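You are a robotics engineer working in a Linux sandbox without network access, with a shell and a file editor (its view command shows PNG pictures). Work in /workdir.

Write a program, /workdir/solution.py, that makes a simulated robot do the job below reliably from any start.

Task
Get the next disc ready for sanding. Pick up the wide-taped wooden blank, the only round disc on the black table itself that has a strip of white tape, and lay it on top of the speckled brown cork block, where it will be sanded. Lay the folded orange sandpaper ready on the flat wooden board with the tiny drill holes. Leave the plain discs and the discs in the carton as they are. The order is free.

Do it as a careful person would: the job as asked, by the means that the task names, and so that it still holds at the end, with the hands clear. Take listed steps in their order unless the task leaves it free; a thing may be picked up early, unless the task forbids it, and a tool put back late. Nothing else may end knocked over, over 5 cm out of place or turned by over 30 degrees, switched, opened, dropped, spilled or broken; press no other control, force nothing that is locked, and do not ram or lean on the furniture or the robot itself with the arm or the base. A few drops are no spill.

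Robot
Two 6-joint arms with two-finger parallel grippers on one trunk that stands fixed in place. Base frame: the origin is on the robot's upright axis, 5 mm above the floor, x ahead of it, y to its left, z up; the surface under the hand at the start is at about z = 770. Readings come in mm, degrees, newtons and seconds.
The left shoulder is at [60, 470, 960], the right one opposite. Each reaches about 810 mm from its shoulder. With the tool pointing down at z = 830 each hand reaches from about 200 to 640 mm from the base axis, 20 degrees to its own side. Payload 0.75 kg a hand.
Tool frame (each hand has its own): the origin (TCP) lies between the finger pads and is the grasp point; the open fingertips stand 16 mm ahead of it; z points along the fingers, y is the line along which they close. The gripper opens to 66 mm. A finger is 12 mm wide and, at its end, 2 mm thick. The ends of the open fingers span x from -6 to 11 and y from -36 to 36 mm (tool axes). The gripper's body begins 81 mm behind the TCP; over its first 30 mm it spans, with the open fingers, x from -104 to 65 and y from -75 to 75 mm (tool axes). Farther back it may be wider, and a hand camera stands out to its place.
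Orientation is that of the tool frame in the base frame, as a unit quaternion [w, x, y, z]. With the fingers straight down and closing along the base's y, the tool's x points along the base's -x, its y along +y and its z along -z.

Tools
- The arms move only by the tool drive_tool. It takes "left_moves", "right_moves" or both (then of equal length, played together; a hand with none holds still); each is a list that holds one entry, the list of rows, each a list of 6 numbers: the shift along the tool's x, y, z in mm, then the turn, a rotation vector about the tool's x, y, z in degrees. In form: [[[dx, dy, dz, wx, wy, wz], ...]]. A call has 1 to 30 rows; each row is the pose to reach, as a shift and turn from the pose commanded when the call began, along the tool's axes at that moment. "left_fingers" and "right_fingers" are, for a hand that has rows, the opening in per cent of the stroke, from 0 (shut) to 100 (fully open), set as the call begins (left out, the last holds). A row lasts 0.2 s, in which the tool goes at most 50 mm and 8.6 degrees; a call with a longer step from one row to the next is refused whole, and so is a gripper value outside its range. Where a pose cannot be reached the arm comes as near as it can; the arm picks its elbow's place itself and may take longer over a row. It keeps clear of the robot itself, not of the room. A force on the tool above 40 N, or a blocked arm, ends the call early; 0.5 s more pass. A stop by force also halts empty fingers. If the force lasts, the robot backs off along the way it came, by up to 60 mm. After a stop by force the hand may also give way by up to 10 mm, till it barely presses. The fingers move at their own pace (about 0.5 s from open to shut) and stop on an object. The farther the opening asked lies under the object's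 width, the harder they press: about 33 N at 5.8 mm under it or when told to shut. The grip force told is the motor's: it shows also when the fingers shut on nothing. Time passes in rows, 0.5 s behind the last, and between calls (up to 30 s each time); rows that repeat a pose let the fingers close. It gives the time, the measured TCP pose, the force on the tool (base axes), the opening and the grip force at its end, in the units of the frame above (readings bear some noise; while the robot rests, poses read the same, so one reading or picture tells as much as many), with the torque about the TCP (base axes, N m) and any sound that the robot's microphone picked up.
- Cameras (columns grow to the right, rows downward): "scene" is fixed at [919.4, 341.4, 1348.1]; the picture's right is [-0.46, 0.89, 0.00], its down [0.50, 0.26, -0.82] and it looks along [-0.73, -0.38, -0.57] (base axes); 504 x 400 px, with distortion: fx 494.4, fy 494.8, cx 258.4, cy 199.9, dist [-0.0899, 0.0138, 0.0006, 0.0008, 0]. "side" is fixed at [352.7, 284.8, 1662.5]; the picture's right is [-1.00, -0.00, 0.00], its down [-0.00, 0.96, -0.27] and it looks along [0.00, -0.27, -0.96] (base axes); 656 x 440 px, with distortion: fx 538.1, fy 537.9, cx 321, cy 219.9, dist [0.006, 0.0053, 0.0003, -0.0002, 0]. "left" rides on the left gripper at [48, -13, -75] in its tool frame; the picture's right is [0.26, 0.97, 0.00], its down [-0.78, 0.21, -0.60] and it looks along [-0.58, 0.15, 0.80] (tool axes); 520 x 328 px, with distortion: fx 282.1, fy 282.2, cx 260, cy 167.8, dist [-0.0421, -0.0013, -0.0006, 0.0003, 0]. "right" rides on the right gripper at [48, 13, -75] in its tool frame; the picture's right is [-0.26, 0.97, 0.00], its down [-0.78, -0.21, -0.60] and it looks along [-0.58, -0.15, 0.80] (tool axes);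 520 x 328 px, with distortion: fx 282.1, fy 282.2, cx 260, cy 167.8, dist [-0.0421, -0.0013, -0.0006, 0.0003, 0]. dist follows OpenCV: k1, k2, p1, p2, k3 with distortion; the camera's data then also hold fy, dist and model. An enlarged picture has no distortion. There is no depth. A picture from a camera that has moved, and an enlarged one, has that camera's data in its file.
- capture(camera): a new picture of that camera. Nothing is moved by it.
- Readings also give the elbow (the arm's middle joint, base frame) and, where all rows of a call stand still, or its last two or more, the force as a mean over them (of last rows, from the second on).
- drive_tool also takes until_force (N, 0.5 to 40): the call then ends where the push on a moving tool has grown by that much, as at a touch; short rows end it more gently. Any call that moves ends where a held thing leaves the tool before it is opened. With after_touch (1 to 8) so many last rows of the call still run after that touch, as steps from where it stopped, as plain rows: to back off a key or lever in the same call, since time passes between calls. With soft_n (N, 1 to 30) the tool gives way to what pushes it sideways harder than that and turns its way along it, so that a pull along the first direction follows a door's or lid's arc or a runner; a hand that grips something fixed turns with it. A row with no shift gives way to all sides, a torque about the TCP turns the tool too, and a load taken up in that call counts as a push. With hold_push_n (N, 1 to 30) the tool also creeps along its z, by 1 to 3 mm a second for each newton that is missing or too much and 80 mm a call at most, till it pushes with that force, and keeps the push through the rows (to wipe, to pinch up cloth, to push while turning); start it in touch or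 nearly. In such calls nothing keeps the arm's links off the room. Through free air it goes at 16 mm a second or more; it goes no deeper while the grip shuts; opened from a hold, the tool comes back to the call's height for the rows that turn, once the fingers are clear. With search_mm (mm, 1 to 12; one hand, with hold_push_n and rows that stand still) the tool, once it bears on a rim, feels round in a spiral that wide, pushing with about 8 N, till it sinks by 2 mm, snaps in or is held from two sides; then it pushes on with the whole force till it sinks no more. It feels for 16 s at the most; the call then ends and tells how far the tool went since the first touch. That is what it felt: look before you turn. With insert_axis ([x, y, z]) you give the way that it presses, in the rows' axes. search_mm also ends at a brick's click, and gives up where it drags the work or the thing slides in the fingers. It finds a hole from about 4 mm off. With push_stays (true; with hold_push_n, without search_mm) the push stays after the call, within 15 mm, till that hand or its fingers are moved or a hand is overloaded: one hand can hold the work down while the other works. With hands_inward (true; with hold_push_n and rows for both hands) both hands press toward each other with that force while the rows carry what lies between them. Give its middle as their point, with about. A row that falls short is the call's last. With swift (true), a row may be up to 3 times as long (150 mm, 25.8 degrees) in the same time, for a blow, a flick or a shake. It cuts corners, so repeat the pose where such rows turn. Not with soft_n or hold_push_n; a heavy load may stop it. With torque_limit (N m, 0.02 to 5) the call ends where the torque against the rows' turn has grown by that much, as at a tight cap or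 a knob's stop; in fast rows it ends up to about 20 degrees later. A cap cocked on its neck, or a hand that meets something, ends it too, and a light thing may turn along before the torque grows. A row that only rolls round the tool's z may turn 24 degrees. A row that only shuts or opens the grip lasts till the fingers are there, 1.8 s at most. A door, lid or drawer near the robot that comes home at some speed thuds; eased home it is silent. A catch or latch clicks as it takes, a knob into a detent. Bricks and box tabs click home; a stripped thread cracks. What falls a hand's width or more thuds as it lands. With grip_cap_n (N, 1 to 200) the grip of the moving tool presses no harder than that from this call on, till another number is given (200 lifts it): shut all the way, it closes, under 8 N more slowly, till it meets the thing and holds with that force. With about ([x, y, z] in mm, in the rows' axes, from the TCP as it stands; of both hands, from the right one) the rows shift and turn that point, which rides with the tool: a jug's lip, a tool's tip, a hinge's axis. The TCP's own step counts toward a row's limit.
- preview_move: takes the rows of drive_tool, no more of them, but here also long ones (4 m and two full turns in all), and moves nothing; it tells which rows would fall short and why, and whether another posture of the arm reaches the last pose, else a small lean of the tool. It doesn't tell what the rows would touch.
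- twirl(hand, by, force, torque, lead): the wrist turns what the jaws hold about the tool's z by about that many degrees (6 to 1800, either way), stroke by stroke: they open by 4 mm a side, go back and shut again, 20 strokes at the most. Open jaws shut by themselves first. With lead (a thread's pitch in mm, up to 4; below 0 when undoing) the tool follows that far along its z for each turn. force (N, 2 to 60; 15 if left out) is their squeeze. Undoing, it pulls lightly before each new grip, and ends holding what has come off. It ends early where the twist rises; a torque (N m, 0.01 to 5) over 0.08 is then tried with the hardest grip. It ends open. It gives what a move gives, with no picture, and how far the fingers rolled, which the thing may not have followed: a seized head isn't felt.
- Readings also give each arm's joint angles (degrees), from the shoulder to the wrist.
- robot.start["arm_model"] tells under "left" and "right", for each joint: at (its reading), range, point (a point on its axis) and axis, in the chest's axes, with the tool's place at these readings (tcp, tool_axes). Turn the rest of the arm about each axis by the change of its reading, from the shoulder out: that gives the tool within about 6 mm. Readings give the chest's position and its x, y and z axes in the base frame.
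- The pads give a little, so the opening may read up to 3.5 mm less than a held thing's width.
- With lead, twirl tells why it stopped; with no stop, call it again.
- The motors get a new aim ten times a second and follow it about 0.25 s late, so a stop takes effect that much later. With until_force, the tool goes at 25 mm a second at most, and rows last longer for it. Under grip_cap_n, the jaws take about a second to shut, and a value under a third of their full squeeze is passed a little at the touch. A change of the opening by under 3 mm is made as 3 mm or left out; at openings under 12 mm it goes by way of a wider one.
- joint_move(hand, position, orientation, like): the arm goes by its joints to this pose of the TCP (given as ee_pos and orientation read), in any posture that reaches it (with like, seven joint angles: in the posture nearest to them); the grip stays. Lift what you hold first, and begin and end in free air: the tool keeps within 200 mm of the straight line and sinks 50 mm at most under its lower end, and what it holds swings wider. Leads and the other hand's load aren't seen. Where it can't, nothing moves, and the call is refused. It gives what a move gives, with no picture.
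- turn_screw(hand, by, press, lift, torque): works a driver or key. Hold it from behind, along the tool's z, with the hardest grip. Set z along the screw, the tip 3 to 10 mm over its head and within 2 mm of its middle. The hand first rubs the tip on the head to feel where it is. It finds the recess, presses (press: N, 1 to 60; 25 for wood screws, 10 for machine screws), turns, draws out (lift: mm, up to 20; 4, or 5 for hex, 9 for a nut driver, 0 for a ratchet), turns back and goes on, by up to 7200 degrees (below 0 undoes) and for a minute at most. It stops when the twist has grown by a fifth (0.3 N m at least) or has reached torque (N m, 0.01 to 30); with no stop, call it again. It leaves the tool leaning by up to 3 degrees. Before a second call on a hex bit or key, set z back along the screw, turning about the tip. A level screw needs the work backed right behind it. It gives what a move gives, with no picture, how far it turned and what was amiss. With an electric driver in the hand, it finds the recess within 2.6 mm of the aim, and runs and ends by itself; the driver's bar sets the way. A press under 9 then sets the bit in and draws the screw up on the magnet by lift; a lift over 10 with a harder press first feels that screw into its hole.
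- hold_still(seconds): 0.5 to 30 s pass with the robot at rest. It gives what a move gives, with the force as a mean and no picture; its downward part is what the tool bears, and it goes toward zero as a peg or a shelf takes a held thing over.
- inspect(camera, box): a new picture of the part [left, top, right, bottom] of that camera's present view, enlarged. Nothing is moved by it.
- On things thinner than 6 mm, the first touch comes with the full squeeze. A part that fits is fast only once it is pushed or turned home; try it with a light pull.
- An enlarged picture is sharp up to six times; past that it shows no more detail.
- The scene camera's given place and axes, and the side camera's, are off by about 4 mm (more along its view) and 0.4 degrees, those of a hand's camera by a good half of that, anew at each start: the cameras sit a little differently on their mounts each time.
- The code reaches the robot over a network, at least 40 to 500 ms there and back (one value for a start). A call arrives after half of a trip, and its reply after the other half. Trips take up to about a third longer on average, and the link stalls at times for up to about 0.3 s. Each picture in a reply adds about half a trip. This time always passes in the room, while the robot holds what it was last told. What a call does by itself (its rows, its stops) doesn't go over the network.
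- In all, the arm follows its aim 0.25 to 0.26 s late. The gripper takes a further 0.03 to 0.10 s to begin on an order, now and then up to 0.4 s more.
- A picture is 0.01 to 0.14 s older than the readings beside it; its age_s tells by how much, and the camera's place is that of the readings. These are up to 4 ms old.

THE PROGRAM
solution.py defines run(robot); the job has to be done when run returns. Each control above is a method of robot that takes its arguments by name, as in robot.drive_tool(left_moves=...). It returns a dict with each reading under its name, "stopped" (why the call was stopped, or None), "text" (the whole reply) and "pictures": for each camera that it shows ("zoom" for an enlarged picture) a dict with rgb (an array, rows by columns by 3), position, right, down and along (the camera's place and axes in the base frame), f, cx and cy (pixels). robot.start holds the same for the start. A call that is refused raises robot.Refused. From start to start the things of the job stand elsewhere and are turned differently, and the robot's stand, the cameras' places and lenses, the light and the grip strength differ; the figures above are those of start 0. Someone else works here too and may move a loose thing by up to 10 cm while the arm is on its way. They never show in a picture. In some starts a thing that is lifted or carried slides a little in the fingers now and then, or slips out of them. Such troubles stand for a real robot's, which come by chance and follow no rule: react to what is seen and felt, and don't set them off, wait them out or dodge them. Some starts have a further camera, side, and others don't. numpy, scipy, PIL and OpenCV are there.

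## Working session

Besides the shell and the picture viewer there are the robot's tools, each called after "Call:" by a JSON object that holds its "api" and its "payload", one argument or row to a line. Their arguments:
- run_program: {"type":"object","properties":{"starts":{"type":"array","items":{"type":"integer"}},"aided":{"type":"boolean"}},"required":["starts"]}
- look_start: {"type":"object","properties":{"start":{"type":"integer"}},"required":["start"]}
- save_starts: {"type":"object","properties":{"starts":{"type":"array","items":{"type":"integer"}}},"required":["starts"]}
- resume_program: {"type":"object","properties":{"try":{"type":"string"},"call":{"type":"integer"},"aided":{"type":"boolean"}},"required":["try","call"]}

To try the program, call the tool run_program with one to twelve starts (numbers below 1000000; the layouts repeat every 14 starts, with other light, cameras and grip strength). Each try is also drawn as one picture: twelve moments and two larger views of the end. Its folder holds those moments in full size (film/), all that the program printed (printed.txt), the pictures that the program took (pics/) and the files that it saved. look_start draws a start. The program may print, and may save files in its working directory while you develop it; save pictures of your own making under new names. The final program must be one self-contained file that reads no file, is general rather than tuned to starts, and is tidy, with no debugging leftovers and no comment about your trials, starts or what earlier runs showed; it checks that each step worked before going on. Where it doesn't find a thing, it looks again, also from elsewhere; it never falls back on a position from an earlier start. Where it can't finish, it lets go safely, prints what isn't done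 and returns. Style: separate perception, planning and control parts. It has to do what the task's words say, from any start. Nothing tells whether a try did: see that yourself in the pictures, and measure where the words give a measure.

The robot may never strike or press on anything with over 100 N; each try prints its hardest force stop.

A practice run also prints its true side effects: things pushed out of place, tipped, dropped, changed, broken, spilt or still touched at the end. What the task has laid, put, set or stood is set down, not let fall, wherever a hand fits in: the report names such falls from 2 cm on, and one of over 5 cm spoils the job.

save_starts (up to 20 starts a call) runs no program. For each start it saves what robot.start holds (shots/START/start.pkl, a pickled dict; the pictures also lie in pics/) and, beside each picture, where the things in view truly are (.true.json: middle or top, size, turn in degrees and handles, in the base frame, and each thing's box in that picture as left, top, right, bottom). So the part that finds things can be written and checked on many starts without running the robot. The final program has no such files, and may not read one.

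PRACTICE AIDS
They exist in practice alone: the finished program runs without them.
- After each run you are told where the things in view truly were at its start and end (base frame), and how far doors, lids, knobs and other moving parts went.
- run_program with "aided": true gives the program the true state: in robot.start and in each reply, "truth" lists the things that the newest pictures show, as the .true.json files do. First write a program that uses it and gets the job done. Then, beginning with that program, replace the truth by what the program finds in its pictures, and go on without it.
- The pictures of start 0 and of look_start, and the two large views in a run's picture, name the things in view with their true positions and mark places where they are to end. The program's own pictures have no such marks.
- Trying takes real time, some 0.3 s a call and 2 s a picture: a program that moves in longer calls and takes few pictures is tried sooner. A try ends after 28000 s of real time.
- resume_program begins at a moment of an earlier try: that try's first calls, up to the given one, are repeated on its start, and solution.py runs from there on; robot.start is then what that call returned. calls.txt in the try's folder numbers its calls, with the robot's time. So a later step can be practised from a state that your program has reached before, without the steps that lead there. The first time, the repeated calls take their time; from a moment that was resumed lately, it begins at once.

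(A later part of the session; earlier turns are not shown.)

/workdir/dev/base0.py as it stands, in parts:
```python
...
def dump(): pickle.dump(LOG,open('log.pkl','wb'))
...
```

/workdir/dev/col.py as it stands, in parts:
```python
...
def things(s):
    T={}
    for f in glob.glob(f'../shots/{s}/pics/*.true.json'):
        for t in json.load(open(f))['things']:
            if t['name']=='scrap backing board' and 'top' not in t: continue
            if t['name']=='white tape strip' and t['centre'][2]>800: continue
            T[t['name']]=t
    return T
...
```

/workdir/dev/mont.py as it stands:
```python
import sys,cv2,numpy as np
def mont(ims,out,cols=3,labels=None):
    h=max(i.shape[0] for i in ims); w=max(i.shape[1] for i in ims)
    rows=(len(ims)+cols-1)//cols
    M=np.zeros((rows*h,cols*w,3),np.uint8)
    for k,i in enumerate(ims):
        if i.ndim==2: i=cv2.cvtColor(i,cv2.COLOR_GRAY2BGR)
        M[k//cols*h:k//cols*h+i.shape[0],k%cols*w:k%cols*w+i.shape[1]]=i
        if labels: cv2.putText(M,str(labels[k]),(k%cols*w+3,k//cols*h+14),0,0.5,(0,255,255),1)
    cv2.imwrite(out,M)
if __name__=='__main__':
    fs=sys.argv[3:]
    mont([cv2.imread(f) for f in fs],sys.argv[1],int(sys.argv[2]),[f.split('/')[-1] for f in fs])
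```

View /workdir/dev/m.png

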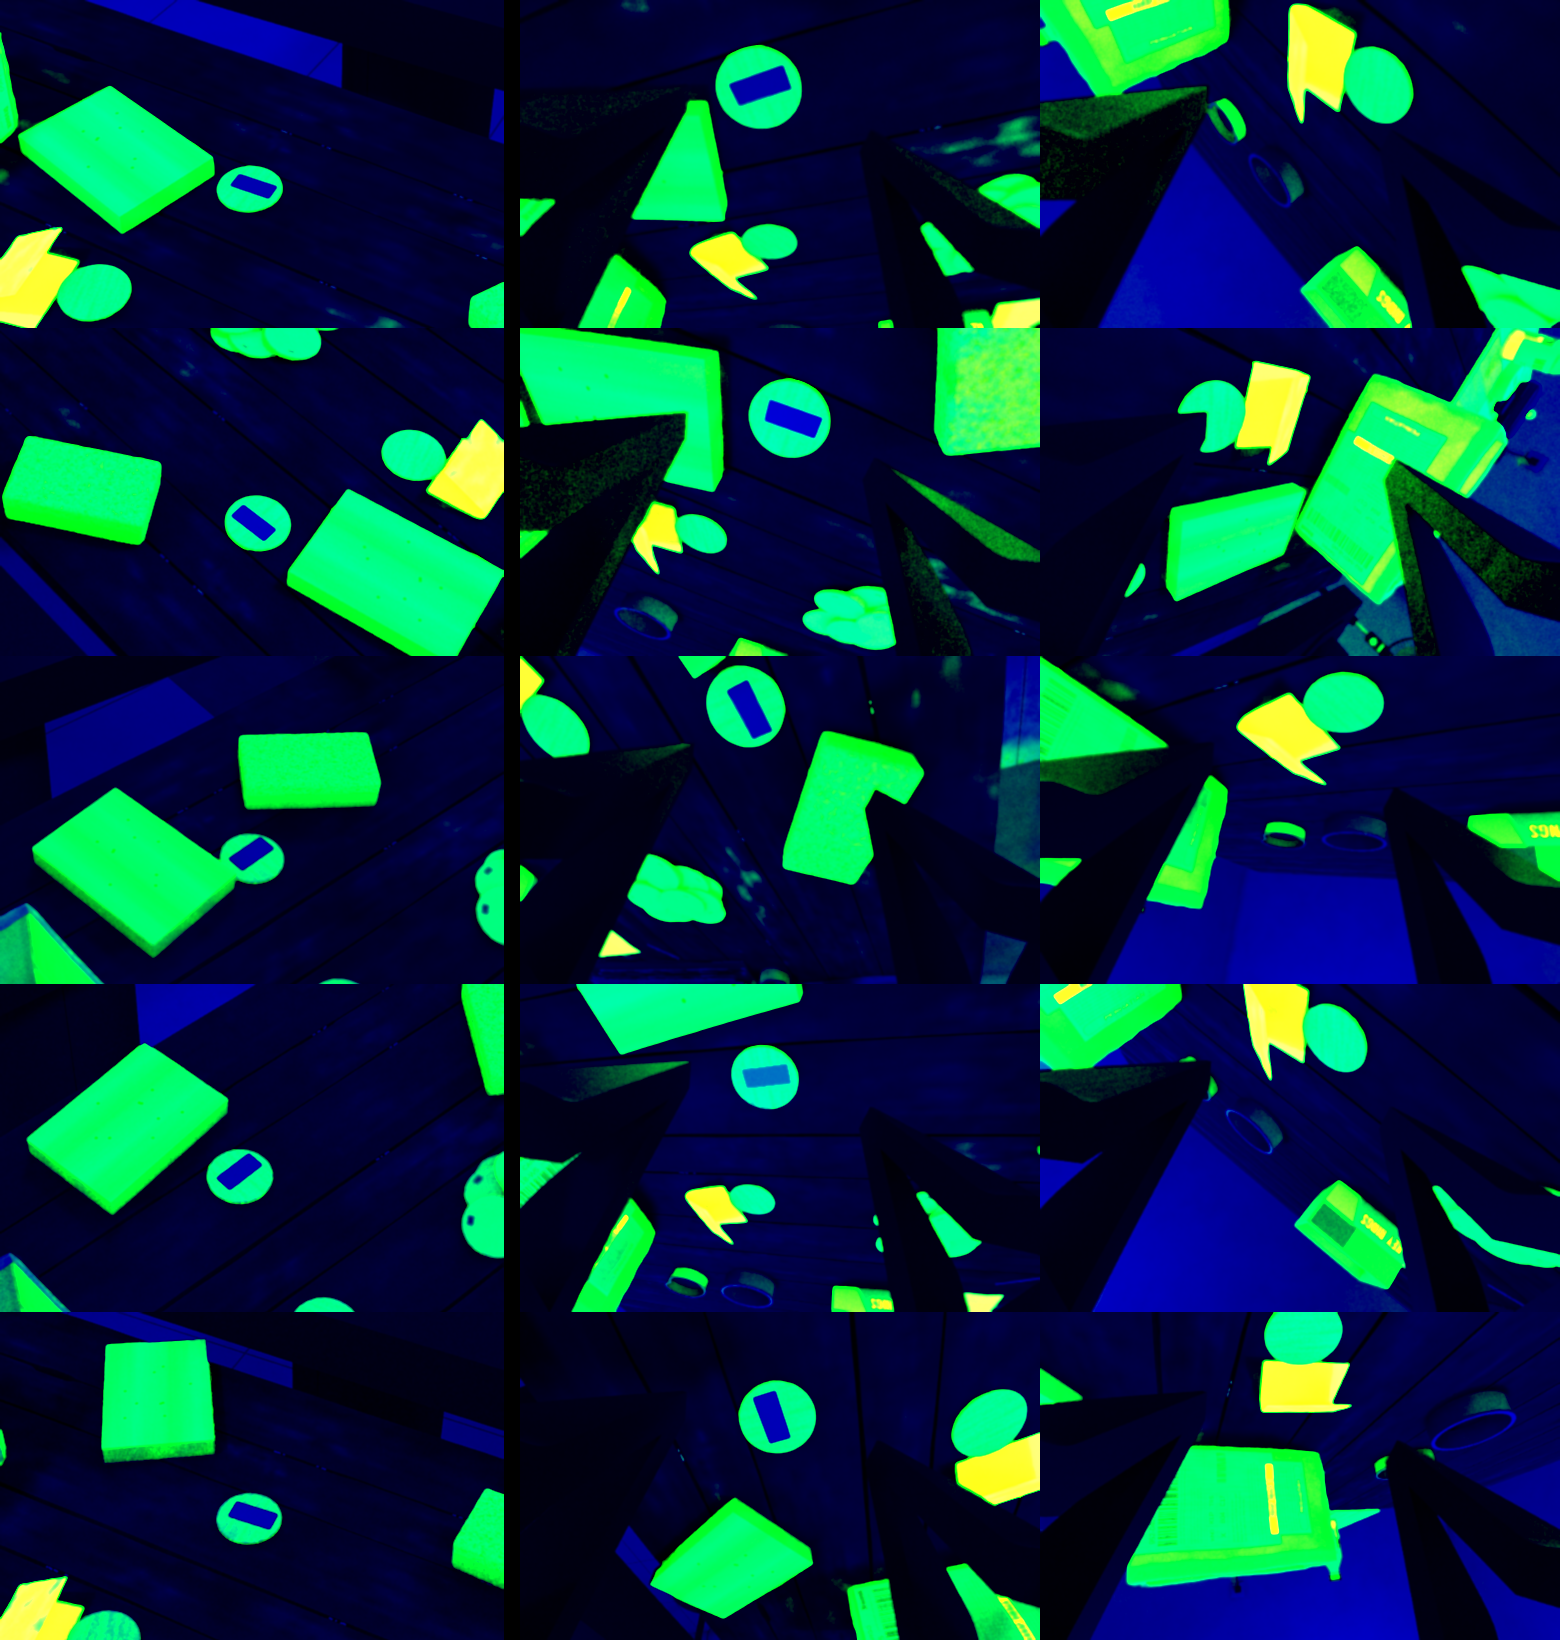

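```bash
mkdir -p /workdir/src && cd /workdir/src && cat > p0_head.py <<'E'
"""Lay the taped disc on the cork block and the folded sandpaper on the drilled board.

Perception fits the known shapes to the pictures, planning picks an arm and a grasp that keep
clear of everything seen, and control carries the plan out under the hand's camera, checking
each step. Lengths are in mm and angles in degrees, in the base frame unless said otherwise.
"""
from dataclasses import dataclass, field, replace
from itertools import product

import cv2
import numpy as np
from scipy import ndimage
from scipy.signal import find_peaks
from scipy.spatial.transform import Rotation

# ---------------------------------------------------------------------------------------------
# Geometry
# ---------------------------------------------------------------------------------------------

UP = np.array([0.0, 0.0, 1.0])


def unit(vector):
    vector = np.asarray(vector, float)
    return vector / np.linalg.norm(vector, axis=-1, keepdims=True)


def turn(vector):
    """The rotation matrix of a rotation vector."""
    return cv2.Rodrigues(np.radians(np.asarray(vector, float)))[0]


def turn_vector(matrix):
    return Rotation.from_matrix(matrix).as_rotvec(degrees=True)


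def heading(angle):
    """The level unit vector at this angle from the x axis."""
    return np.array([np.cos(np.radians(angle)), np.sin(np.radians(angle)), 0.0])


def bearing(vector):
    return np.degrees(np.arctan2(vector[1], vector[0]))


def wrapped(angle, period=360.0):
    return (angle + period / 2) % period - period / 2


@dataclass(frozen=True, eq=False)
class Pose:
    """A frame: its origin, and its axes as the columns of a matrix."""
    at: np.ndarray
    axes: np.ndarray

    @staticmethod
    def upright(at, yaw=0.0):
        return Pose(np.asarray(at, float), turn(UP * yaw))

    @property
    def yaw(self):
        return bearing(self.axes[:, 0])

    def __call__(self, points):
        return np.asarray(points, float) @ self.axes.T + self.at

    def __matmul__(self, other):
        return Pose(self(other.at), self.axes @ other.axes)

    def inverse(self):
        return Pose(-self.at @ self.axes, self.axes.T)

    def shifted(self, shift):
        return Pose(self.at + shift, self.axes)

    def turned(self, vector, about):
        matrix = turn(vector)
        return Pose(about + matrix @ (self.at - about), matrix @ self.axes)

    def toward(self, other, share):
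        swing = turn_vector(other.axes @ self.axes.T)
        return Pose(self.at + share * (other.at - self.at), turn(share * swing) @ self.axes)

    def gap(self, other):
        """The distance and the angle to another pose."""
        return (np.linalg.norm(other.at - self.at),
                np.linalg.norm(turn_vector(other.axes @ self.axes.T)))


ORIGIN = Pose.upright((0, 0, 0))


@dataclass(frozen=True, eq=False)
class Shape:
    """A kind of thing: convex parts about the middle of its foot, and the colour it shows in."""
    name: str
    parts: tuple
    colour: str
    period: float  # it looks the same after this turn; 0 for a round thing

    @property
    def corners(self):
        return np.vstack(self.parts)

    @property
    def height(self):
        return self.corners[:, 2].max()


def block(length, width, height):
    return np.array(list(product((-length / 2, length / 2), (-width / 2, width / 2), (0, height))))


def leaf(*section):
    return np.array([(x, y, z) for x in (-PAPER_LENGTH / 2, PAPER_LENGTH / 2) for y, z in section])


DISC_WIDTH = 50.0
PAPER_LENGTH = 64.0  # along its fold, the paper's x; it gapes toward its y
PAPER_FOLD = (-23.0, 6.0)
PAPER_LIP = (16.3, 31.0)

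DISC = Shape("taped disc", (np.array([DISC_WIDTH / 2 * heading(a) + z * UP
                                      for a in range(0, 360, 10) for z in (0.5, 3)]),), "pale", 0)
CORK = Shape("cork block", (block(110, 62, 30),), "warm", 180)
BOARD = Shape("drilled board", (block(130, 90, 18),), "warm", 180)
CARTON = Shape("carton", (block(206, 102, 134),), "pale", 180)
PAPER = Shape("sandpaper", (leaf((24.5, 0), (-21.5, 0), (-24.5, 3.5)),
                            leaf((-24.5, 3.5), (-21.5, 0), PAPER_FOLD, PAPER_LIP)), "orange", 360)
E
cat > p1_see.py <<'E'


# ---------------------------------------------------------------------------------------------
# Perception
# ---------------------------------------------------------------------------------------------

WORK_AREA = np.array([[200.0, -420.0], [720.0, 420.0]])
TABLE_GUESS = 772.0


def grid(area, step, z):
    """Points on a level rectangle, x down the rows and y along the columns."""
    x, y = np.meshgrid(*(np.arange(area[0][i], area[1][i], step) for i in (0, 1)), indexing="ij")
    return np.dstack([x, y, np.full_like(x, z)])


def square(middle, half):
    return np.array([middle[:2] - half, middle[:2] + half])


def grown(mask, pixels):
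    size = 2 * int(round(pixels)) + 1
    return cv2.dilate(mask.astype(np.uint8),
                      cv2.getStructuringElement(cv2.MORPH_ELLIPSE, (size, size))) > 0


def hull_mask(size, outlines):
    """The union of the convex hulls of some sets of pixel places."""
    mask = np.zeros(size, np.uint8)
    for places in outlines:
        hull = cv2.convexHull(np.round(np.clip(places, -2e4, 2e4) * 8).astype(np.int32))
        cv2.fillConvexPoly(mask, hull, 1, shift=3)
    return mask > 0


class View:
    """A picture without distortion, its camera, and colour maps that pass 1 on the things."""

    def __init__(self, picture, table_z, screens=()):
        self.pose = Pose(np.array(picture["position"], float), Rotation.from_matrix(
            np.array([picture["right"], picture["down"], picture["along"]]).T).as_matrix())
        self.focal = np.array([picture["f"], picture.get("fy", picture["f"])], float)
        self.centre = np.array([picture["cx"], picture["cy"]], float) - 0.5
        rgb = np.asarray(picture["rgb"], np.float32)
        self.size = rgb.shape[:2]
        if "dist" in picture:
            lens = np.array([[self.focal[0], 0, self.centre[0]],
                             [0, self.focal[1], self.centre[1]], [0, 0, 1]])
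            maps = cv2.initUndistortRectifyMap(lens, np.array(picture["dist"], float), None, lens,
                                               self.size[::-1], cv2.CV_32FC1)
            rgb = cv2.remap(rgb, *maps, cv2.INTER_LINEAR, borderMode=cv2.BORDER_REPLICATE)
        self.blind = grown(self.mask(screens), 6)
        self.maps = self._colour_maps(cv2.GaussianBlur(rgb, (0, 0), 0.7), table_z)

    def _colour_maps(self, rgb, table_z):
        """Colours are taken against the table's, which cancels the camera's cast and exposure."""
        places = self.project(grid(WORK_AREA, 6, table_z).reshape(-1, 3))
        samples = self.sample(rgb, places[self.shows(places)])
        if len(samples) < 50:
            samples = rgb[~self.blind]
        level = samples.sum(axis=1)
        low, high = np.percentile(level, (15, 60))
        grey = np.median(samples[(level >= low) & (level <= min(high, 1.6 * low))], axis=0)
        red, green, blue = np.moveaxis(rgb / np.maximum(1.08 * grey, 1), 2, 0)
        warm = (red - blue) / np.sqrt(red + blue + 0.1)
        orange = (red - green) / np.sqrt(red + green + 0.1) - 2 * np.maximum(blue - 0.9 * green, 0)
        return {"light": green, "warm": warm / 0.25, "orange": orange / 0.43,
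                "pale": (warm + 0.15 * np.maximum(green - 1, 0)) / 0.27}

    def project(self, points):
        local = (np.asarray(points) - self.pose.at) @ self.pose.axes
        return local[..., :2] / np.maximum(local[..., 2:], 1) * self.focal + self.centre

    def shadow(self, points, z):
        """Where the lines of sight through these points meet the level z."""
        rays = points - self.pose.at
        return self.pose.at + rays * (z - self.pose.at[2]) / np.minimum(rays[..., 2:], -1)

    def scale(self, point):
        """Pixels to a millimetre at this point."""
        return self.focal[0] / np.linalg.norm(point - self.pose.at)

    def mask(self, solids):
        return hull_mask(self.size, [self.project(solid) for solid in solids])

    @staticmethod
    def sample(image, places):
        where = [places[..., 1], places[..., 0]]
        if image.ndim == 3:
            return np.stack([View.sample(image[..., i], places) for i in range(3)], axis=-1)
        return ndimage.map_coordinates(image, where, order=int(image.dtype != bool), mode="nearest")

    def shows(self, places):
        within = np.all((places >= 1) & (places <= np.array(self.size[::-1]) - 2), axis=-1)
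        return within & ~self.sample(self.blind, places)

    def evidence(self, colour, points):
        """+1 where the points show this colour, -1 where they do not, 0 where they are unseen."""
        places = self.project(points)
        return np.clip(4 * (self.sample(self.maps[colour], places) - 1), -1, 1) * self.shows(places)

    def grooves(self):
        """A map of the thin dark lines on the bare table."""
        if "groove" not in self.maps:
            shade = np.log(self.maps["light"] + 0.15)
            groove = cv2.morphologyEx(shade, cv2.MORPH_BLACKHAT, np.ones((11, 11), np.uint8))
            groove[grown(self.blind | (self.maps["pale"] > 1), 5)] = 0
            self.maps["groove"] = cv2.GaussianBlur(groove, (0, 0), 1.2)
        return self.maps["groove"]


def search(view, shape, z, area, step=3.0, tile=120.0):
    """Rough poses of a shape standing on the level z, those that best match its outline first."""
    spots = grid(area, step, z)
    best, best_yaw = np.full(spots.shape[:2], -9.0), np.zeros(spots.shape[:2])
    cells = int(tile / step)
    for i, j in product(range(0, len(spots), cells), range(0, spots.shape[1], cells)):
        part = np.s_[i:i + cells, j:j + cells]
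        first, last = spots[part][0, 0], spots[part][-1, -1]
        middle = (first + last) / 2
        if view.evidence(shape.colour, spots[part] + UP * shape.height / 3).max() <= 0:
            continue
        for yaw in np.arange(0, shape.period or 1, 10.0):
            shadows = [(view.shadow(Pose.upright(middle, yaw)(p), z) - middle)[:, :2] / step
                       for p in shape.parts]
            low = np.floor(np.vstack(shadows).min(axis=0).clip(-150)) - 4
            high = np.ceil(np.vstack(shadows).max(axis=0).clip(None, 150)) + 4
            body = hull_mask((high - low + 1).astype(int), [(s - low)[:, ::-1] for s in shadows])
            rim = grown(body, 3) & ~body
            patch = grid((first[:2] + low * step, last[:2] + (high + 0.5) * step), step, z)
            score = cv2.matchTemplate(view.evidence(shape.colour, patch).astype(np.float32),
                                      (body / body.sum() - rim / rim.sum()).astype(np.float32),
                                      cv2.TM_CCORR)
            best_yaw[part][score > best[part]] = yaw
            best[part] = np.maximum(best[part], score)
    peaks = np.argwhere((best == ndimage.maximum_filter(best, 9)) & (best > 0.6))
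    peaks = sorted(map(tuple, peaks), key=lambda peak: -best[peak])
    return [Pose.upright(spots[peak], best_yaw[peak]) for peak in peaks]


def outline(view, shape, pose):
    """Points on a thing's outline in this view, and the outward normals in the picture."""
    solids = [pose(part) for part in shape.parts]
    places = [view.project(solid).astype(np.float32) for solid in solids]
    hulls = [cv2.convexHull(p, returnPoints=False).ravel() for p in places]
    rings = [p[hull] for p, hull in zip(places, hulls)]
    points, normals = [], []
    for solid, hull, ring in zip(solids, hulls, rings):
        sides = np.roll(ring, -1, axis=0) - ring
        ends = np.r_[0, np.cumsum(np.linalg.norm(sides, axis=1))]
        along = np.interp((np.arange(100) + 0.5) / 100 * ends[-1], ends, np.arange(len(ends)))
        side, share = along.astype(int), along[:, None] % 1
        point = (1 - share) * solid[hull[side]] + share * solid[np.roll(hull, -1)[side]]
        normal = unit(sides[side] @ [[0, -1], [1, 0]])
        free = [all(cv2.pointPolygonTest(other, tuple(place), False) < 0
                    for other in rings if other is not ring)
                for place in view.project(point) + 3 * normal]
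        points.append(point[free])
        normals.append(normal[free])
    return np.vstack(points), np.vstack(normals)


@dataclass
class Marks:
    """Points of a model, and where along given normals the picture shows them."""
    points: np.ndarray
    normals: np.ndarray
    places: np.ndarray

    def misses(self, view, motion=ORIGIN):
        return np.sum((view.project(motion(self.points)) - self.places) * self.normals, axis=1)

    @staticmethod
    def joined(several):
        return Marks(*(np.vstack(column) for column in
                       zip(*((m.points, m.normals, m.places) for m in several))))


def trace(view, colour, points, normals, reach):
    """Finds, within reach pixels of each point, the end of a colour or the middle of a groove."""
    steps = np.arange(-reach - 3, reach + 3.1, 0.5)
    start = view.project(points)
    lines = start[:, None] + normals[:, None] * steps[:, None]
    if colour == "groove":
        strength = view.sample(view.grooves(), lines)
        fits = strength > 0.12
    else:
        profile = view.sample(view.maps[colour], lines)
        strength = -ndimage.gaussian_filter1d(profile, 1.5, axis=1, order=1)
        fits = (np.roll(profile, 5, axis=1) > 1) & (np.roll(profile, -5, axis=1) < 1)
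    fits &= ndimage.minimum_filter1d(view.shows(lines), 7, axis=1) & (np.abs(steps) <= reach)
    fits &= strength == ndimage.maximum_filter1d(strength, 3, axis=1)
    peak = np.argmax(fits * strength / (1 + (steps / reach) ** 2), axis=1)
    rows = np.flatnonzero(fits[np.arange(len(peak)), peak])
    before, top, after = (strength[rows, peak[rows] + i] for i in (-1, 0, 1))
    offset = steps[peak[rows]] + 0.25 * (after - before) / (2 * top - before - after + 1e-9)
    return Marks(points[rows], normals[rows], start[rows] + normals[rows] * offset[:, None])


def motion_of(values, pivot):
    """The rigid motion that turns about the pivot by values[3:] and shifts by values[:3]."""
    return ORIGIN.turned(values[3:], pivot).shifted(values[:3])


def adjust(view, marks, values, pivot, leeway, tolerance, weights=1.0):
    """Robust least squares for the motion that lays the marks' points on their places."""
    leeway = np.maximum(leeway, 1e-4)
    for _ in range(4):
        misses = marks.misses(view, motion_of(values, pivot))
        slopes = np.stack([marks.misses(view, motion_of(values + nudge, pivot)) - misses
                           for nudge in 0.01 * np.eye(6)], axis=1) / 0.01
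        weighted = slopes.T * (0.2 * weights / (1 + (misses / tolerance) ** 2) ** 2)
        values = values - np.linalg.solve(weighted @ slopes + np.diag(leeway ** -2.0),
                                          weighted @ misses + values / leeway ** 2)
    return values


@dataclass
class Sighting:
    pose: Pose
    shown: float  # share of the outline that is in view
    match: float  # share of that which lies on an edge in the picture


def fit(view, shape, pose, rise=0.0, reach=8.0):
    """Settles a rough pose on the outline seen; it may change its height by about rise."""
    leeway = np.array([30, 30, rise, 0, 0, 30 if shape.period else 0], float)
    pixels = max(reach * view.scale(pose.at), 3)
    values, fitted = np.zeros(6), pose
    for share in (1, 0.7, 0.4, 0.2, 0.1):
        span = max(share * pixels, 3)
        marks = trace(view, shape.colour, *outline(view, shape, fitted), span)
        marks.points = motion_of(values, pose.at).inverse()(marks.points)
        values = adjust(view, marks, values, pose.at, leeway, 0.6 * span)
        fitted = motion_of(values, pose.at) @ pose
    return judge(view, shape, fitted)


def judge(view, shape, pose, slack=1.2):
    """How well a thing at this pose agrees with the picture, to within slack."""
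    points, normals = outline(view, shape, pose)
    shown = view.shows(view.project(points)).sum()
    found = trace(view, shape.colour, points, normals, max(slack * view.scale(pose.at), 1.5))
    return Sighting(pose, shown / max(len(points), 1), len(found.points) / max(shown, 1))


def find_seams(view, z):
    """The gaps between the table's planks: their common normal, and their places along it."""
    spots = grid(WORK_AREA, 1.5, z).reshape(-1, 3)
    places = view.project(spots)
    seen = view.shows(places)
    depth = np.minimum(view.sample(view.grooves(), places), 0.4) * seen
    dark = depth > 0.1

    def tally(angle, chosen, weights):
        cells = (spots[chosen] @ heading(angle) + 1000.5).astype(int)
        return ndimage.gaussian_filter1d(np.bincount(cells, weights[chosen], 2000), 1.2)

    angle = 0.0
    for span, step in ((90, 0.5), (0.5, 0.05)):
        angle = max(angle + np.arange(-span, span, step),
                    key=lambda a: np.sum(np.diff(tally(a, dark, depth)) ** 2))
    share = tally(angle, dark, depth) / (tally(angle, seen, seen) + 60)
    peaks = find_peaks(share, prominence=0.3 * share.max(), distance=25)[0]
    near = peaks[:, None] + np.arange(-3, 4)
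    return heading(angle), np.sum(near * share[near], axis=1) / share[near].sum(axis=1) - 1000


def seam_marks(view, seams, middle, radius, motion, reach):
    normal, offsets = seams
    along = np.cross(UP, normal)
    points = np.array([middle + (offset - middle @ normal) * normal + step * along
                       for offset in offsets for step in np.arange(-radius, radius, 5.0)])
    points = points.reshape(-1, 3)
    points = motion(points[np.linalg.norm(points - middle, axis=1) < radius])
    points = points[view.shows(view.project(points))]
    tangents = view.project(points + motion.axes @ along) - view.project(points)
    return trace(view, "groove", points, unit(tangents @ [[0, -1], [1, 0]]), reach)


def register(view, things, seams, anchor, shift):
    """The motion that takes the surveyed scene to where a hand's camera shows it."""
    pivot = things[anchor].at
    values, leeway = np.r_[shift, 0, 0, 0], np.array([30, 30, 15, 4, 4, 4], float)
    for radius, reach in ((70, 25), (90, 20), (130, 16), (180, 12), (260, 8), (300, 5), (300, 3)):
        motion = motion_of(values, pivot)
        several = [trace(view, shape.colour, *outline(view, shape, motion @ pose), reach)
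                   for shape, pose in things.items()
                   if shape is not CARTON and np.linalg.norm(pose.at - pivot) < radius + 40]
        marks = Marks.joined(several + [seam_marks(view, seams, pivot, radius, motion, reach)])
        marks.points = motion.inverse()(marks.points)
        values = adjust(view, marks, values, pivot, leeway, 0.6 * reach)
    return motion_of(values, pivot), marks


def finger_solids(opening):
    """The two fingers as convex pieces in the tool frame."""
    sections = ((16, -3.5, 8.5, 0, 2), (-38, -22, 25, 5.5, 27), (-50, -26, 31, 7, 29),
                (-62, -18, 22, 7, 29))
    rings = [[np.array([(x, side * (opening / 2 + y), z) for x in (x0, x1) for y in (y0, y1)])
              for z, x0, x1, y0, y1 in sections] for side in (-1, 1)]
    return [np.vstack(pair) for ring in rings for pair in zip(ring, ring[1:])]
E
cd ../dev && cat > mk.sh <<'E'
#!/bin/bash
cd /workdir && cat src/p[0-9]*.py > dev/sol.py
E
chmod +x mk.sh && ./mk.sh && cat > dv.py <<'E'
import pickle,json,glob,os,time,sys
from sol import *
from mont import mont
np.set_printoptions(precision=1,suppress=True,linewidth=200)
def tthings(s):
    T={}
    for f in glob.glob(f'/workdir/shots/{s}/pics/*.true.json'):
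        for t in json.load(open(f))['things']:
            if t['name']=='scrap backing board' and 'top' not in t: continue
            T[t['name']]=t
    return tposes(T)
def tposes(T):
    o={}
    D=T['wide-taped wooden blank']; z=D['foot_top_z'][0]
    o[DISC]=Pose.upright([*D['centre'][:2],z])
    k=T['sanding block']; o[CORK]=Pose.upright([*k['centre'][:2],z],k['yaw'])
    b=T['scrap backing board']; o[BOARD]=Pose.upright([*b['top'][:2],z],b['yaw'])
    p=T['folded sandpaper']; C=np.array(p['corners']); lo=C[np.argsort(C[:,2])]; v=lo[:2].mean(0)-lo[2:].mean(0)
    o[PAPER]=Pose.upright([*C.mean(0)[:2],z],bearing(v)-90)
    return o
def rpose(r,side):
    q=r[side+'_orientation']; return Pose(np.array(r[side+'_ee_pos'],float),Rotation.from_quat([*q[1:],q[0]]).as_matrix())
def show(view,items=(),marks=None):
    m=view.maps
    im=np.dstack([np.clip(m['light']*60,0,255),np.clip(m['light']*60+15*m['warm'],0,255),np.clip(m['light']*60+30*m['warm']+30*m['orange'],0,255)]).astype(np.uint8)
    im[view.blind]=im[view.blind]//2+np.array([50,0,0],np.uint8)
    im=np.ascontiguousarray(im)
    for sh,p in items:
        for u in view.project(outline(view,sh,p)[0]):
            if abs(u).max()<5000: cv2.circle(im,tuple(np.round(u).astype(int).tolist()),0,(0,255,0),-1)
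    if marks is not None:
        for u in marks: cv2.circle(im,tuple(np.round(u).astype(int).tolist()),1,(0,0,255),-1)
    return im
E
cat > t2.py <<'E'
from dv import *
ims=[];E=[]
for s in [0,1,2,4,6,9,11,12]:
    L=pickle.load(open(f'../runs/004_start{s}/log.pkl','rb')); T=tthings(s); z=T[DISC].at[2]
    Z=[r['pictures']['zoom'] for tag,r,kw in L if tag.startswith('z150 wide')][0]
    v=View(Z,z); f=fit(v,DISC,min(search(v,DISC,z,square(T[DISC].at,30)),key=lambda p:p.gap(T[DISC])[0]))
    n,o=find_seams(v,z); o=o+(T[DISC].at-f.pose.at)@n
    print(s,'seams',round(bearing(n),2),o-T[DISC].at@n,f.pose.at-T[DISC].at,f.match)
    k=0
    for tag,r,kw in L:
        if tag!='hand': continue
        cam=kw['cam']; i=k%12; k+=1
        if cam=='right' and i>8: continue
        tp=rpose(kw['arm'],cam)
        v=View(r['pictures'][cam],z,[tp(x) for x in finger_solids(kw['arm'][cam+'_grip_width'])])
        A=DISC if np.linalg.norm(tp.at[:2]-T[DISC].at[:2])<np.linalg.norm(tp.at[:2]-T[PAPER].at[:2]) else PAPER
        t=time.time(); c=search(v,A,z,square(T[A].at,45))
        if not c: print('  none',cam,i); continue
        M,marks=register(v,T,(n,o),A,c[0].at-T[A].at)
        true=M.inverse()@tp
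        e=turn_vector(tp.axes.T@true.axes)
        E.append((s,cam,np.array(kw['arm'][cam+'_joint angles']),tp,true,len(marks.points),judge(v,A,M@T[A]).match))
        if s in (0,1,6): print('  ',cam,i,A.name[:5],'dp',true.at-tp.at,'dR(tool)',e,'dR(base)',tp.axes@e,'n',len(marks.points),'rms %.2f'%np.std(marks.misses(v,M)),'m %.2f'%judge(v,A,M@T[A]).match,'%.2fs'%(time.time()-t))
        if s==1: ims.append(show(v,[(a,M@b) for a,b in T.items()],v.project(M(marks.points))[::2]))
mont(ims[:12],'m.png',3)
pickle.dump(E,open('E.pkl','wb'))
E
python3 t2.py
```

```text
0 seams -2.55 [-74.5 -23.6  55.4 106.7 187.5] [-4.8 -7.7 -0. ] 1.0
   left 0 taped dp [-0.5 -3.5 -0. ] dR(tool) [-1.5  0.4  0.2] dR(base) [ 1.6  0.3 -0.2] n 386 rms 1.09 m 0.99 0.04s
   left 1 taped dp [-1.3 -0.3  1. ] dR(tool) [ 0.3 -0.2  1.2] dR(base) [-0.3  0.2 -1.2] n 337 rms 1.38 m 1.00 0.04s
   left 2 taped dp [ 0.5 -1.1  4.6] dR(tool) [1.2 1.8 0.4] dR(base) [ 1.   1.9 -0.3] n 341 rms 1.21 m 0.89 0.04s
   left 3 taped dp [1.3 1.3 1.7] dR(tool) [-0.7 -1.9  1.1] dR(base) [-1.5  1.2 -1.3] n 289 rms 0.91 m 1.00 0.04s
   left 4 taped dp [-1.5 -2.9  3.2] dR(tool) [-1.3  1.4 -0.4] dR(base) [1.8 0.5 0.5] n 361 rms 1.11 m 0.90 0.04s
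   left 5 taped dp [1.2 1.  3.9] dR(tool) [ 0.7 -0.7  1.2] dR(base) [-0.5  0.6 -1.4] n 328 rms 0.83 m 0.84 0.04s
   left 6 taped dp [-1.9 -0.8 -0.4] dR(tool) [-0.  -0.1  1. ] dR(base) [ 0.2 -0.2 -0.9] n 278 rms 0.79 m 1.00 0.03s
  none left 7
  none left 8
   left 9 sandp dp [ 9.1 -7.7 -8.1] dR(tool) [-6.   0.5  0.5] dR(base) [ 3.9 -2.   4.1] n 142 rms 1.37 m 0.53 0.07s
   left 10 sandp dp [ 5.6 -7.1 -0.2] dR(tool) [-5.5 -3.1  0.4] dR(base) [ 5.3 -0.6  3.5] n 139 rms 1.00 m 0.68 0.06s
   left 11 sandp dp [-0.6 -3.2 -1.3] dR(tool) [0.7 5.3 3.6] dR(base) [ 5.7 -2.8  1.3] n 151 rms 1.36 m 0.41 0.06s
   right 0 taped dp [1.8 3.4 3.5] dR(tool) [-3.3 -2.6 -0.5] dR(base) [ 1.5 -4.   0.2] n 395 rms 1.31 m 1.00 0.04s
   right 1 taped dp [1.1 3.8 3. ] dR(tool) [-4.2 -2.3 -0.6] dR(base) [ 1.6 -4.5  0.5] n 368 rms 1.26 m 1.00 0.04s
   right 2 taped dp [-3.9 12.2 -2.5] dR(tool) [ 4.1 -0.9 -1. ] dR(base) [-0.9 -4.2  0.1] n 355 rms 1.01 m 1.00 0.04s
   right 3 taped dp [1.3 2.9 2.6] dR(tool) [-2.4 -3.5 -0.9] dR(base) [ 1.6 -4.   0.6] n 440 rms 1.12 m 1.00 0.04s
   right 4 taped dp [1.1 5.1 0.6] dR(tool) [-1.6 -4.6 -0.3] dR(base) [ 1.3 -4.7  0.1] n 366 rms 0.93 m 1.00 0.04s
   right 5 taped dp [-3.   4.3 -4.3] dR(tool) [-0.5  3.4  2.4] dR(base) [-1.  -3.2 -2.6] n 178 rms 1.10 m 1.00 0.03s
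   right 6 taped dp [-2.6 11.  -3. ] dR(tool) [ 4.1 -2.3 -0.6] dR(base) [-1.1 -4.6 -0.3] n 287 rms 0.82 m 1.00 0.04s
   right 7 sandp dp [-11.8  11.6  -6.9] dR(tool) [ 2.6 -0.3 -3.3] dR(base) [-2.5 -3.4  0.6] n 232 rms 0.82 m 0.71 0.06s
   right 8 sandp dp [ 1.7 14.4 -4.3] dR(tool) [-1.8 -1.1 -2.7] dR(base) [ 0.2 -2.3  2.5] n 108 rms 1.77 m 0.72 0.06s
1 seams -5.8 [-72.7 -22.8  54.3 104.5 184.1] [  4.2 -13.8  -0. ] 0.99
   left 0 taped dp [-0.3 -5.5  0.1] dR(tool) [-0.8  0.6 -1.4] dR(base) [0.9 0.2 1.4] n 420 rms 1.07 m 0.89 0.04s
   left 1 taped dp [-0.7 -1.4 -1.9] dR(tool) [ 1.3  0.2 -0.1] dR(base) [-1.3 -0.2  0. ] n 261 rms 0.70 m 1.00 0.04s
   left 2 taped dp [ 0.3 -1.9 -2.5] dR(tool) [ 1.   0.2 -0.2] dR(base) [-1.  -0.2  0.2] n 275 rms 0.71 m 0.98 0.04s
   left 3 taped dp [-0.9 -0.2 -1.8] dR(tool) [ 1.4  0.1 -0.1] dR(base) [-1.4 -0.2  0. ] n 265 rms 0.72 m 1.00 0.04s
   left 4 taped dp [-1.1 -2.4 -0.7] dR(tool) [-0.1 -0.2 -0.8] dR(base) [-0.2 -0.   0.8] n 319 rms 0.77 m 0.99 0.04s
   left 5 taped dp [-0.4 -5.5  1.7] dR(tool) [-0.8  0.8 -1.5] dR(base) [0.8 0.6 1.6] n 400 rms 1.07 m 0.90 0.04s
   left 6 taped dp [-1.4 -5.9  0.7] dR(tool) [-1.   0.7 -1.8] dR(base) [1.1 0.1 1.9] n 394 rms 0.94 m 1.00 0.04s
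  none left 7
  none left 8
   left 9 sandp dp [ 13.9 -15.9  -6.4] dR(tool) [-2.4 -0.7 -0.4] dR(base) [1.3 0.2 2.2] n 68 rms 0.65 m 0.92 0.06s
   left 10 sandp dp [ 11.2 -16.8  -4.7] dR(tool) [-2.4  0.   0.1] dR(base) [ 1.7 -0.1  1.7] n 71 rms 0.82 m 0.71 0.06s
  none left 11
   right 0 taped dp [ 4.8 -1.7 -4.1] dR(tool) [-0.6 -1.5 -1.7] dR(base) [ 0.1 -1.8  1.6] n 396 rms 1.03 m 0.95 0.04s
   right 1 taped dp [-0.2  4.1 -4.8] dR(tool) [ 0.6  2.9 -0.4] dR(base) [-2.1 -2.1 -0.1] n 324 rms 0.78 m 1.00 0.04s
   right 2 taped dp [ 3.6  4.3 -3.2] dR(tool) [ 2.7 -0.1 -0.4] dR(base) [-2.4 -1.4 -0.2] n 259 rms 0.86 m 0.95 0.04s
   right 3 taped dp [-0.4  3.7 -5.2] dR(tool) [-0.2  2.4 -0.4] dR(base) [-2.  -1.4 -0. ] n 292 rms 0.77 m 1.00 0.04s
   right 4 taped dp [ 3.3 -3.6 -4.2] dR(tool) [-1.2 -1.4 -1.5] dR(base) [ 0.1 -1.9  1.5] n 379 rms 0.90 m 1.00 0.04s
   right 5 taped dp [ 3.4 -3.2 -5.6] dR(tool) [-0.8 -1.6 -2. ] dR(base) [-0.1 -1.9  1.8] n 366 rms 0.96 m 1.00 0.04s
   right 6 taped dp [ 2.7 -3.  -3.9] dR(tool) [-1.7 -0.5 -2. ] dR(base) [ 0.4 -1.9  1.9] n 351 rms 0.85 m 1.00 0.04s
   right 7 sandp dp [-61.4  31.7 -40.9] dR(tool) [ 13.8 -17.1  11.5] dR(base) [  7.3 -16.2 -17.3] n 72 rms 1.30 m 0.43 0.06s
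   right 8 sandp dp [ 1.5  8.8 -2.4] dR(tool) [ 1.7  0.2 -1.8] dR(base) [-1. -2.  1.] n 175 rms 1.17 m 0.74 0.06s
2 seams -0.35 [-150.3  -74.1  -24.3   53.   103.8  183.   259. ] [ 4.8 -1.6 -0. ] 1.0
  none left 8
  none left 9
4 seams 5.75 [-71.9 -23.   52.3 101.5 179.2] [ 5.5 -2.6 -0. ] 0.7
  none left 7
  none left 8
6 seams 4.65 [-74.4 -23.7  54.4 104.9 184.7] [-10.5  -5.4  -0. ] 1.0
   left 0 taped dp [5.6 7.  5.5] dR(tool) [ 4.3 -1.2 -1.1] dR(base) [1.4 4.4 0.5] n 374 rms 1.05 m 1.00 0.04s
   left 1 taped dp [4.5 8.8 4.9] dR(tool) [ 3.   1.8 -1.5] dR(base) [0.9 3.5 1.3] n 424 rms 0.83 m 1.00 0.04s
   left 2 taped dp [4.5 7.6 5.7] dR(tool) [ 2.7  2.4 -1.7] dR(base) [1.3 3.6 1.1] n 381 rms 1.17 m 1.00 0.04s
   left 3 taped dp [4.6 7.3 7.7] dR(tool) [-0.6  4.1 -2.2] dR(base) [1.9 4.  1.6] n 425 rms 1.07 m 0.99 0.04s
   left 4 taped dp [5.  6.8 6. ] dR(tool) [-1.1  3.9 -2.1] dR(base) [2.  3.7 1.8] n 441 rms 0.94 m 1.00 0.04s
   left 5 taped dp [4.3 5.3 7. ] dR(tool) [ 2.1  3.7 -1.9] dR(base) [2.2 3.8 1.6] n 434 rms 0.94 m 1.00 0.04s
   left 6 taped dp [5.4 6.7 5. ] dR(tool) [-1.2  3.9 -2.2] dR(base) [2.1 3.6 2. ] n 409 rms 0.95 m 1.00 0.04s
  none left 7
  none left 8
  none left 9
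   left 10 sandp dp [ 4.1 -4.9  0.8] dR(tool) [-4.  -1.6 -1.9] dR(base) [3.6 2.3 1.9] n 212 rms 1.02 m 0.87 0.06s
   left 11 sandp dp [10.  27.9 16.5] dR(tool) [ 5.6  6.  -6.6] dR(base) [-0.5 10.5  0.9] n 92 rms 1.50 m 0.12 0.06s
   right 0 taped dp [-3.6  2.7 -2.1] dR(tool) [-2.4 -2.9 -4.2] dR(base) [ 1.8 -3.6  3.9] n 415 rms 0.93 m 0.92 0.04s
   right 1 taped dp [-2.9  5.7 -3. ] dR(tool) [ 1.3 -3.2 -3.3] dR(base) [ 0.4 -3.6  3.1] n 277 rms 0.57 m 1.00 0.04s
   right 2 taped dp [-5.   3.6 -2.5] dR(tool) [-3.9 -1.4 -4.5] dR(base) [ 1.7 -3.8  4.4] n 399 rms 0.97 m 1.00 0.04s
   right 3 taped dp [-1.9  5.4 -4.4] dR(tool) [ 2.3 -2.7 -3.8] dR(base) [ 0.7 -3.9  3.4] n 395 rms 1.07 m 0.74 0.04s
   right 4 taped dp [-2.1  7.8 -1.1] dR(tool) [ 3.4  0.6 -3. ] dR(base) [ 0.  -3.5  2.9] n 388 rms 0.70 m 1.00 0.04s
   right 5 taped dp [-4.3  6.1 -0.5] dR(tool) [-1.7 -3.  -4.1] dR(base) [ 1.3 -3.1  4.1] n 361 rms 1.04 m 0.97 0.04s
   right 6 taped dp [-4.8  2.9 -2.5] dR(tool) [-3.7 -1.6 -4.6] dR(base) [ 2.1 -3.7  4.4] n 364 rms 0.95 m 1.00 0.04s
   right 7 sandp dp [-3.7  0.5 -8.1] dR(tool) [ 1.2 -2.  -4.7] dR(base) [-3.3 -3.8  1.4] n 150 rms 0.87 m 0.82 0.06s
   right 8 sandp dp [-2.4  3.1 -7.1] dR(tool) [ 0.9 -2.9 -4.2] dR(base) [-2.4 -4.4  1.3] n 187 rms 0.81 m 0.85 0.06s
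9 seams 0.55 [-72.9 -23.1  54.3 105. ] [ 9.4  1.  -0. ] 1.0
  none left 7
  none left 10
  none left 11
11 seams 2.8 [-152.1  -74.6  -24.7   53.4  104.3  184.1  260. ] [-1.4  7.3 -0. ] 1.0
  none left 10
  none left 11
  none right 8
12 seams 5.65 [-73.7 -23.7  54.4 105.1 184.7] [-6.6 -3.5 -0. ] 1.0
  none left 9
  none left 10
```

View /workdir/dev/m.png

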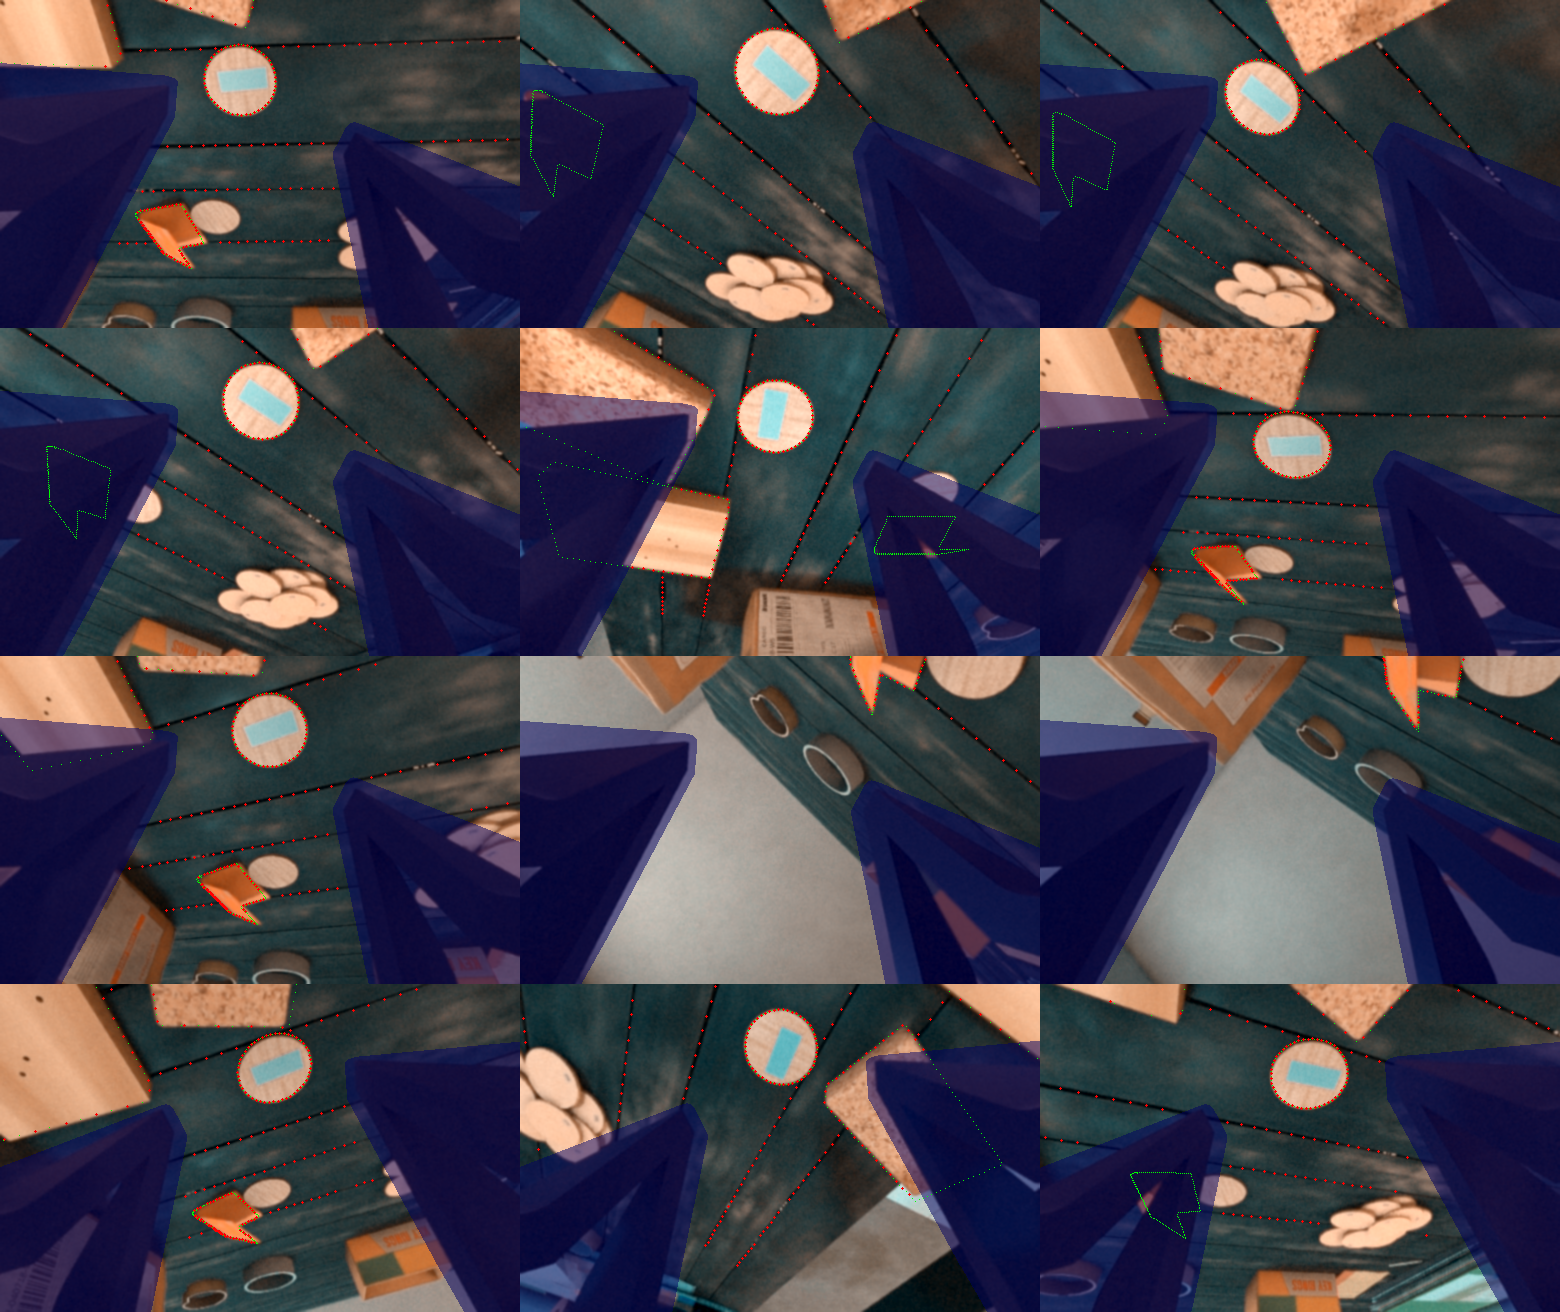

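```bash
cd /workdir/dev && cat > t3.py <<'E'
from dv import *
ims=[]
for s in [0,1,2,4,6,9,11,12]:
    L=pickle.load(open(f'../runs/004_start{s}/log.pkl','rb')); T=tthings(s); z=T[DISC].at[2]
    out=[]
    for sh,nm in((PAPER,'folded'),(DISC,'wide'),(CORK,'sanding'),(BOARD,'scrap')):
      for zz in ('z75 ','z150 '):
        Z=[r['pictures']['zoom'] for tag,r,kw in L if tag.startswith(zz+nm)][0]
        v=View(Z,z); c=search(v,sh,z,square(T[sh].at,30)); f=fit(v,sh,c[0],rise=20)
        out.append(f'{f.pose.at[2]-z:5.1f} {wrapped(f.pose.yaw-T[sh].yaw,sh.period or 1):4.1f} m{f.match:.2f}')
        if sh is PAPER and zz=='z75 ':
            im=Z['rgb'][:,:,::-1].copy()
            for u in v.project(outline(v,sh,f.pose)[0]): cv2.circle(im,tuple(np.round(u).astype(int).tolist()),0,(0,255,0),-1)
            ims.append(cv2.resize(im[60:330,110:400],None,fx=1.4,fy=1.4))
    print(s,' | '.join(out))
mont(ims,'m.png',4)
E
python3 t3.py
```

```text
0  35.9 -0.4 m0.73 |  27.9 -0.6 m0.72 |   6.1  0.0 m1.00 |  -3.4  0.0 m1.00 | -12.6  0.0 m1.00 | -10.4  0.0 m1.00 |   9.3 -0.0 m1.00 |  11.0 -0.0 m1.00
1  11.8  0.7 m0.89 |  28.1  0.9 m0.87 |  -5.0  0.0 m1.00 | -11.8 -0.0 m1.00 | -16.7  0.8 m0.76 | -16.2  0.8 m0.83 |   1.9  0.8 m1.00 |   4.7  0.9 m1.00
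2   9.0 -0.3 m0.89 |  25.6 -0.2 m0.89 |  -4.1 -0.0 m1.00 |  -5.0 -0.0 m1.00 | -16.5 -0.5 m0.99 | -13.8 -0.2 m0.99 |  -0.0  0.2 m1.00 |   3.6  0.2 m1.00
4  52.7 179.9 m0.72 |  54.3 180.0 m0.68 | -16.9 -0.0 m0.85 | -21.7  0.0 m0.85 | -23.3  0.4 m0.62 | -26.3  0.8 m0.87 | -27.5 -0.3 m0.56 | -11.8 -0.4 m0.81
6   5.8 -0.2 m0.96 |  23.3 -0.2 m0.87 |  -0.9  0.0 m1.00 |  -8.7  0.0 m1.00 | -21.4  0.4 m0.95 | -18.9  0.6 m0.98 |   5.0  0.0 m1.00 |   8.2  0.0 m1.00
9  26.1 -0.1 m0.89 |  30.0 -0.2 m0.79 |  -2.8 -0.0 m1.00 | -10.0 -0.0 m1.00 |  -8.4 -0.7 m0.80 |  -8.4  0.2 m0.98 |   0.1 -0.1 m1.00 |   1.6 -0.1 m1.00
11  36.1  0.7 m0.78 |  23.2  0.5 m0.77 |   1.4 -0.0 m1.00 |  -3.3 -0.0 m1.00 | -10.2  0.1 m0.98 |  -8.7  0.2 m1.00 |   5.6 -0.2 m0.99 |   4.9 -0.2 m1.00
12  11.5 -0.2 m0.77 |  22.7 -0.5 m0.77 |   0.9 -0.0 m1.00 |  -3.2 -0.0 m1.00 | -10.9 -0.6 m1.00 |  -9.2 -0.7 m1.00 |   5.5 -0.0 m1.00 |   8.5 -0.0 m0.99
```

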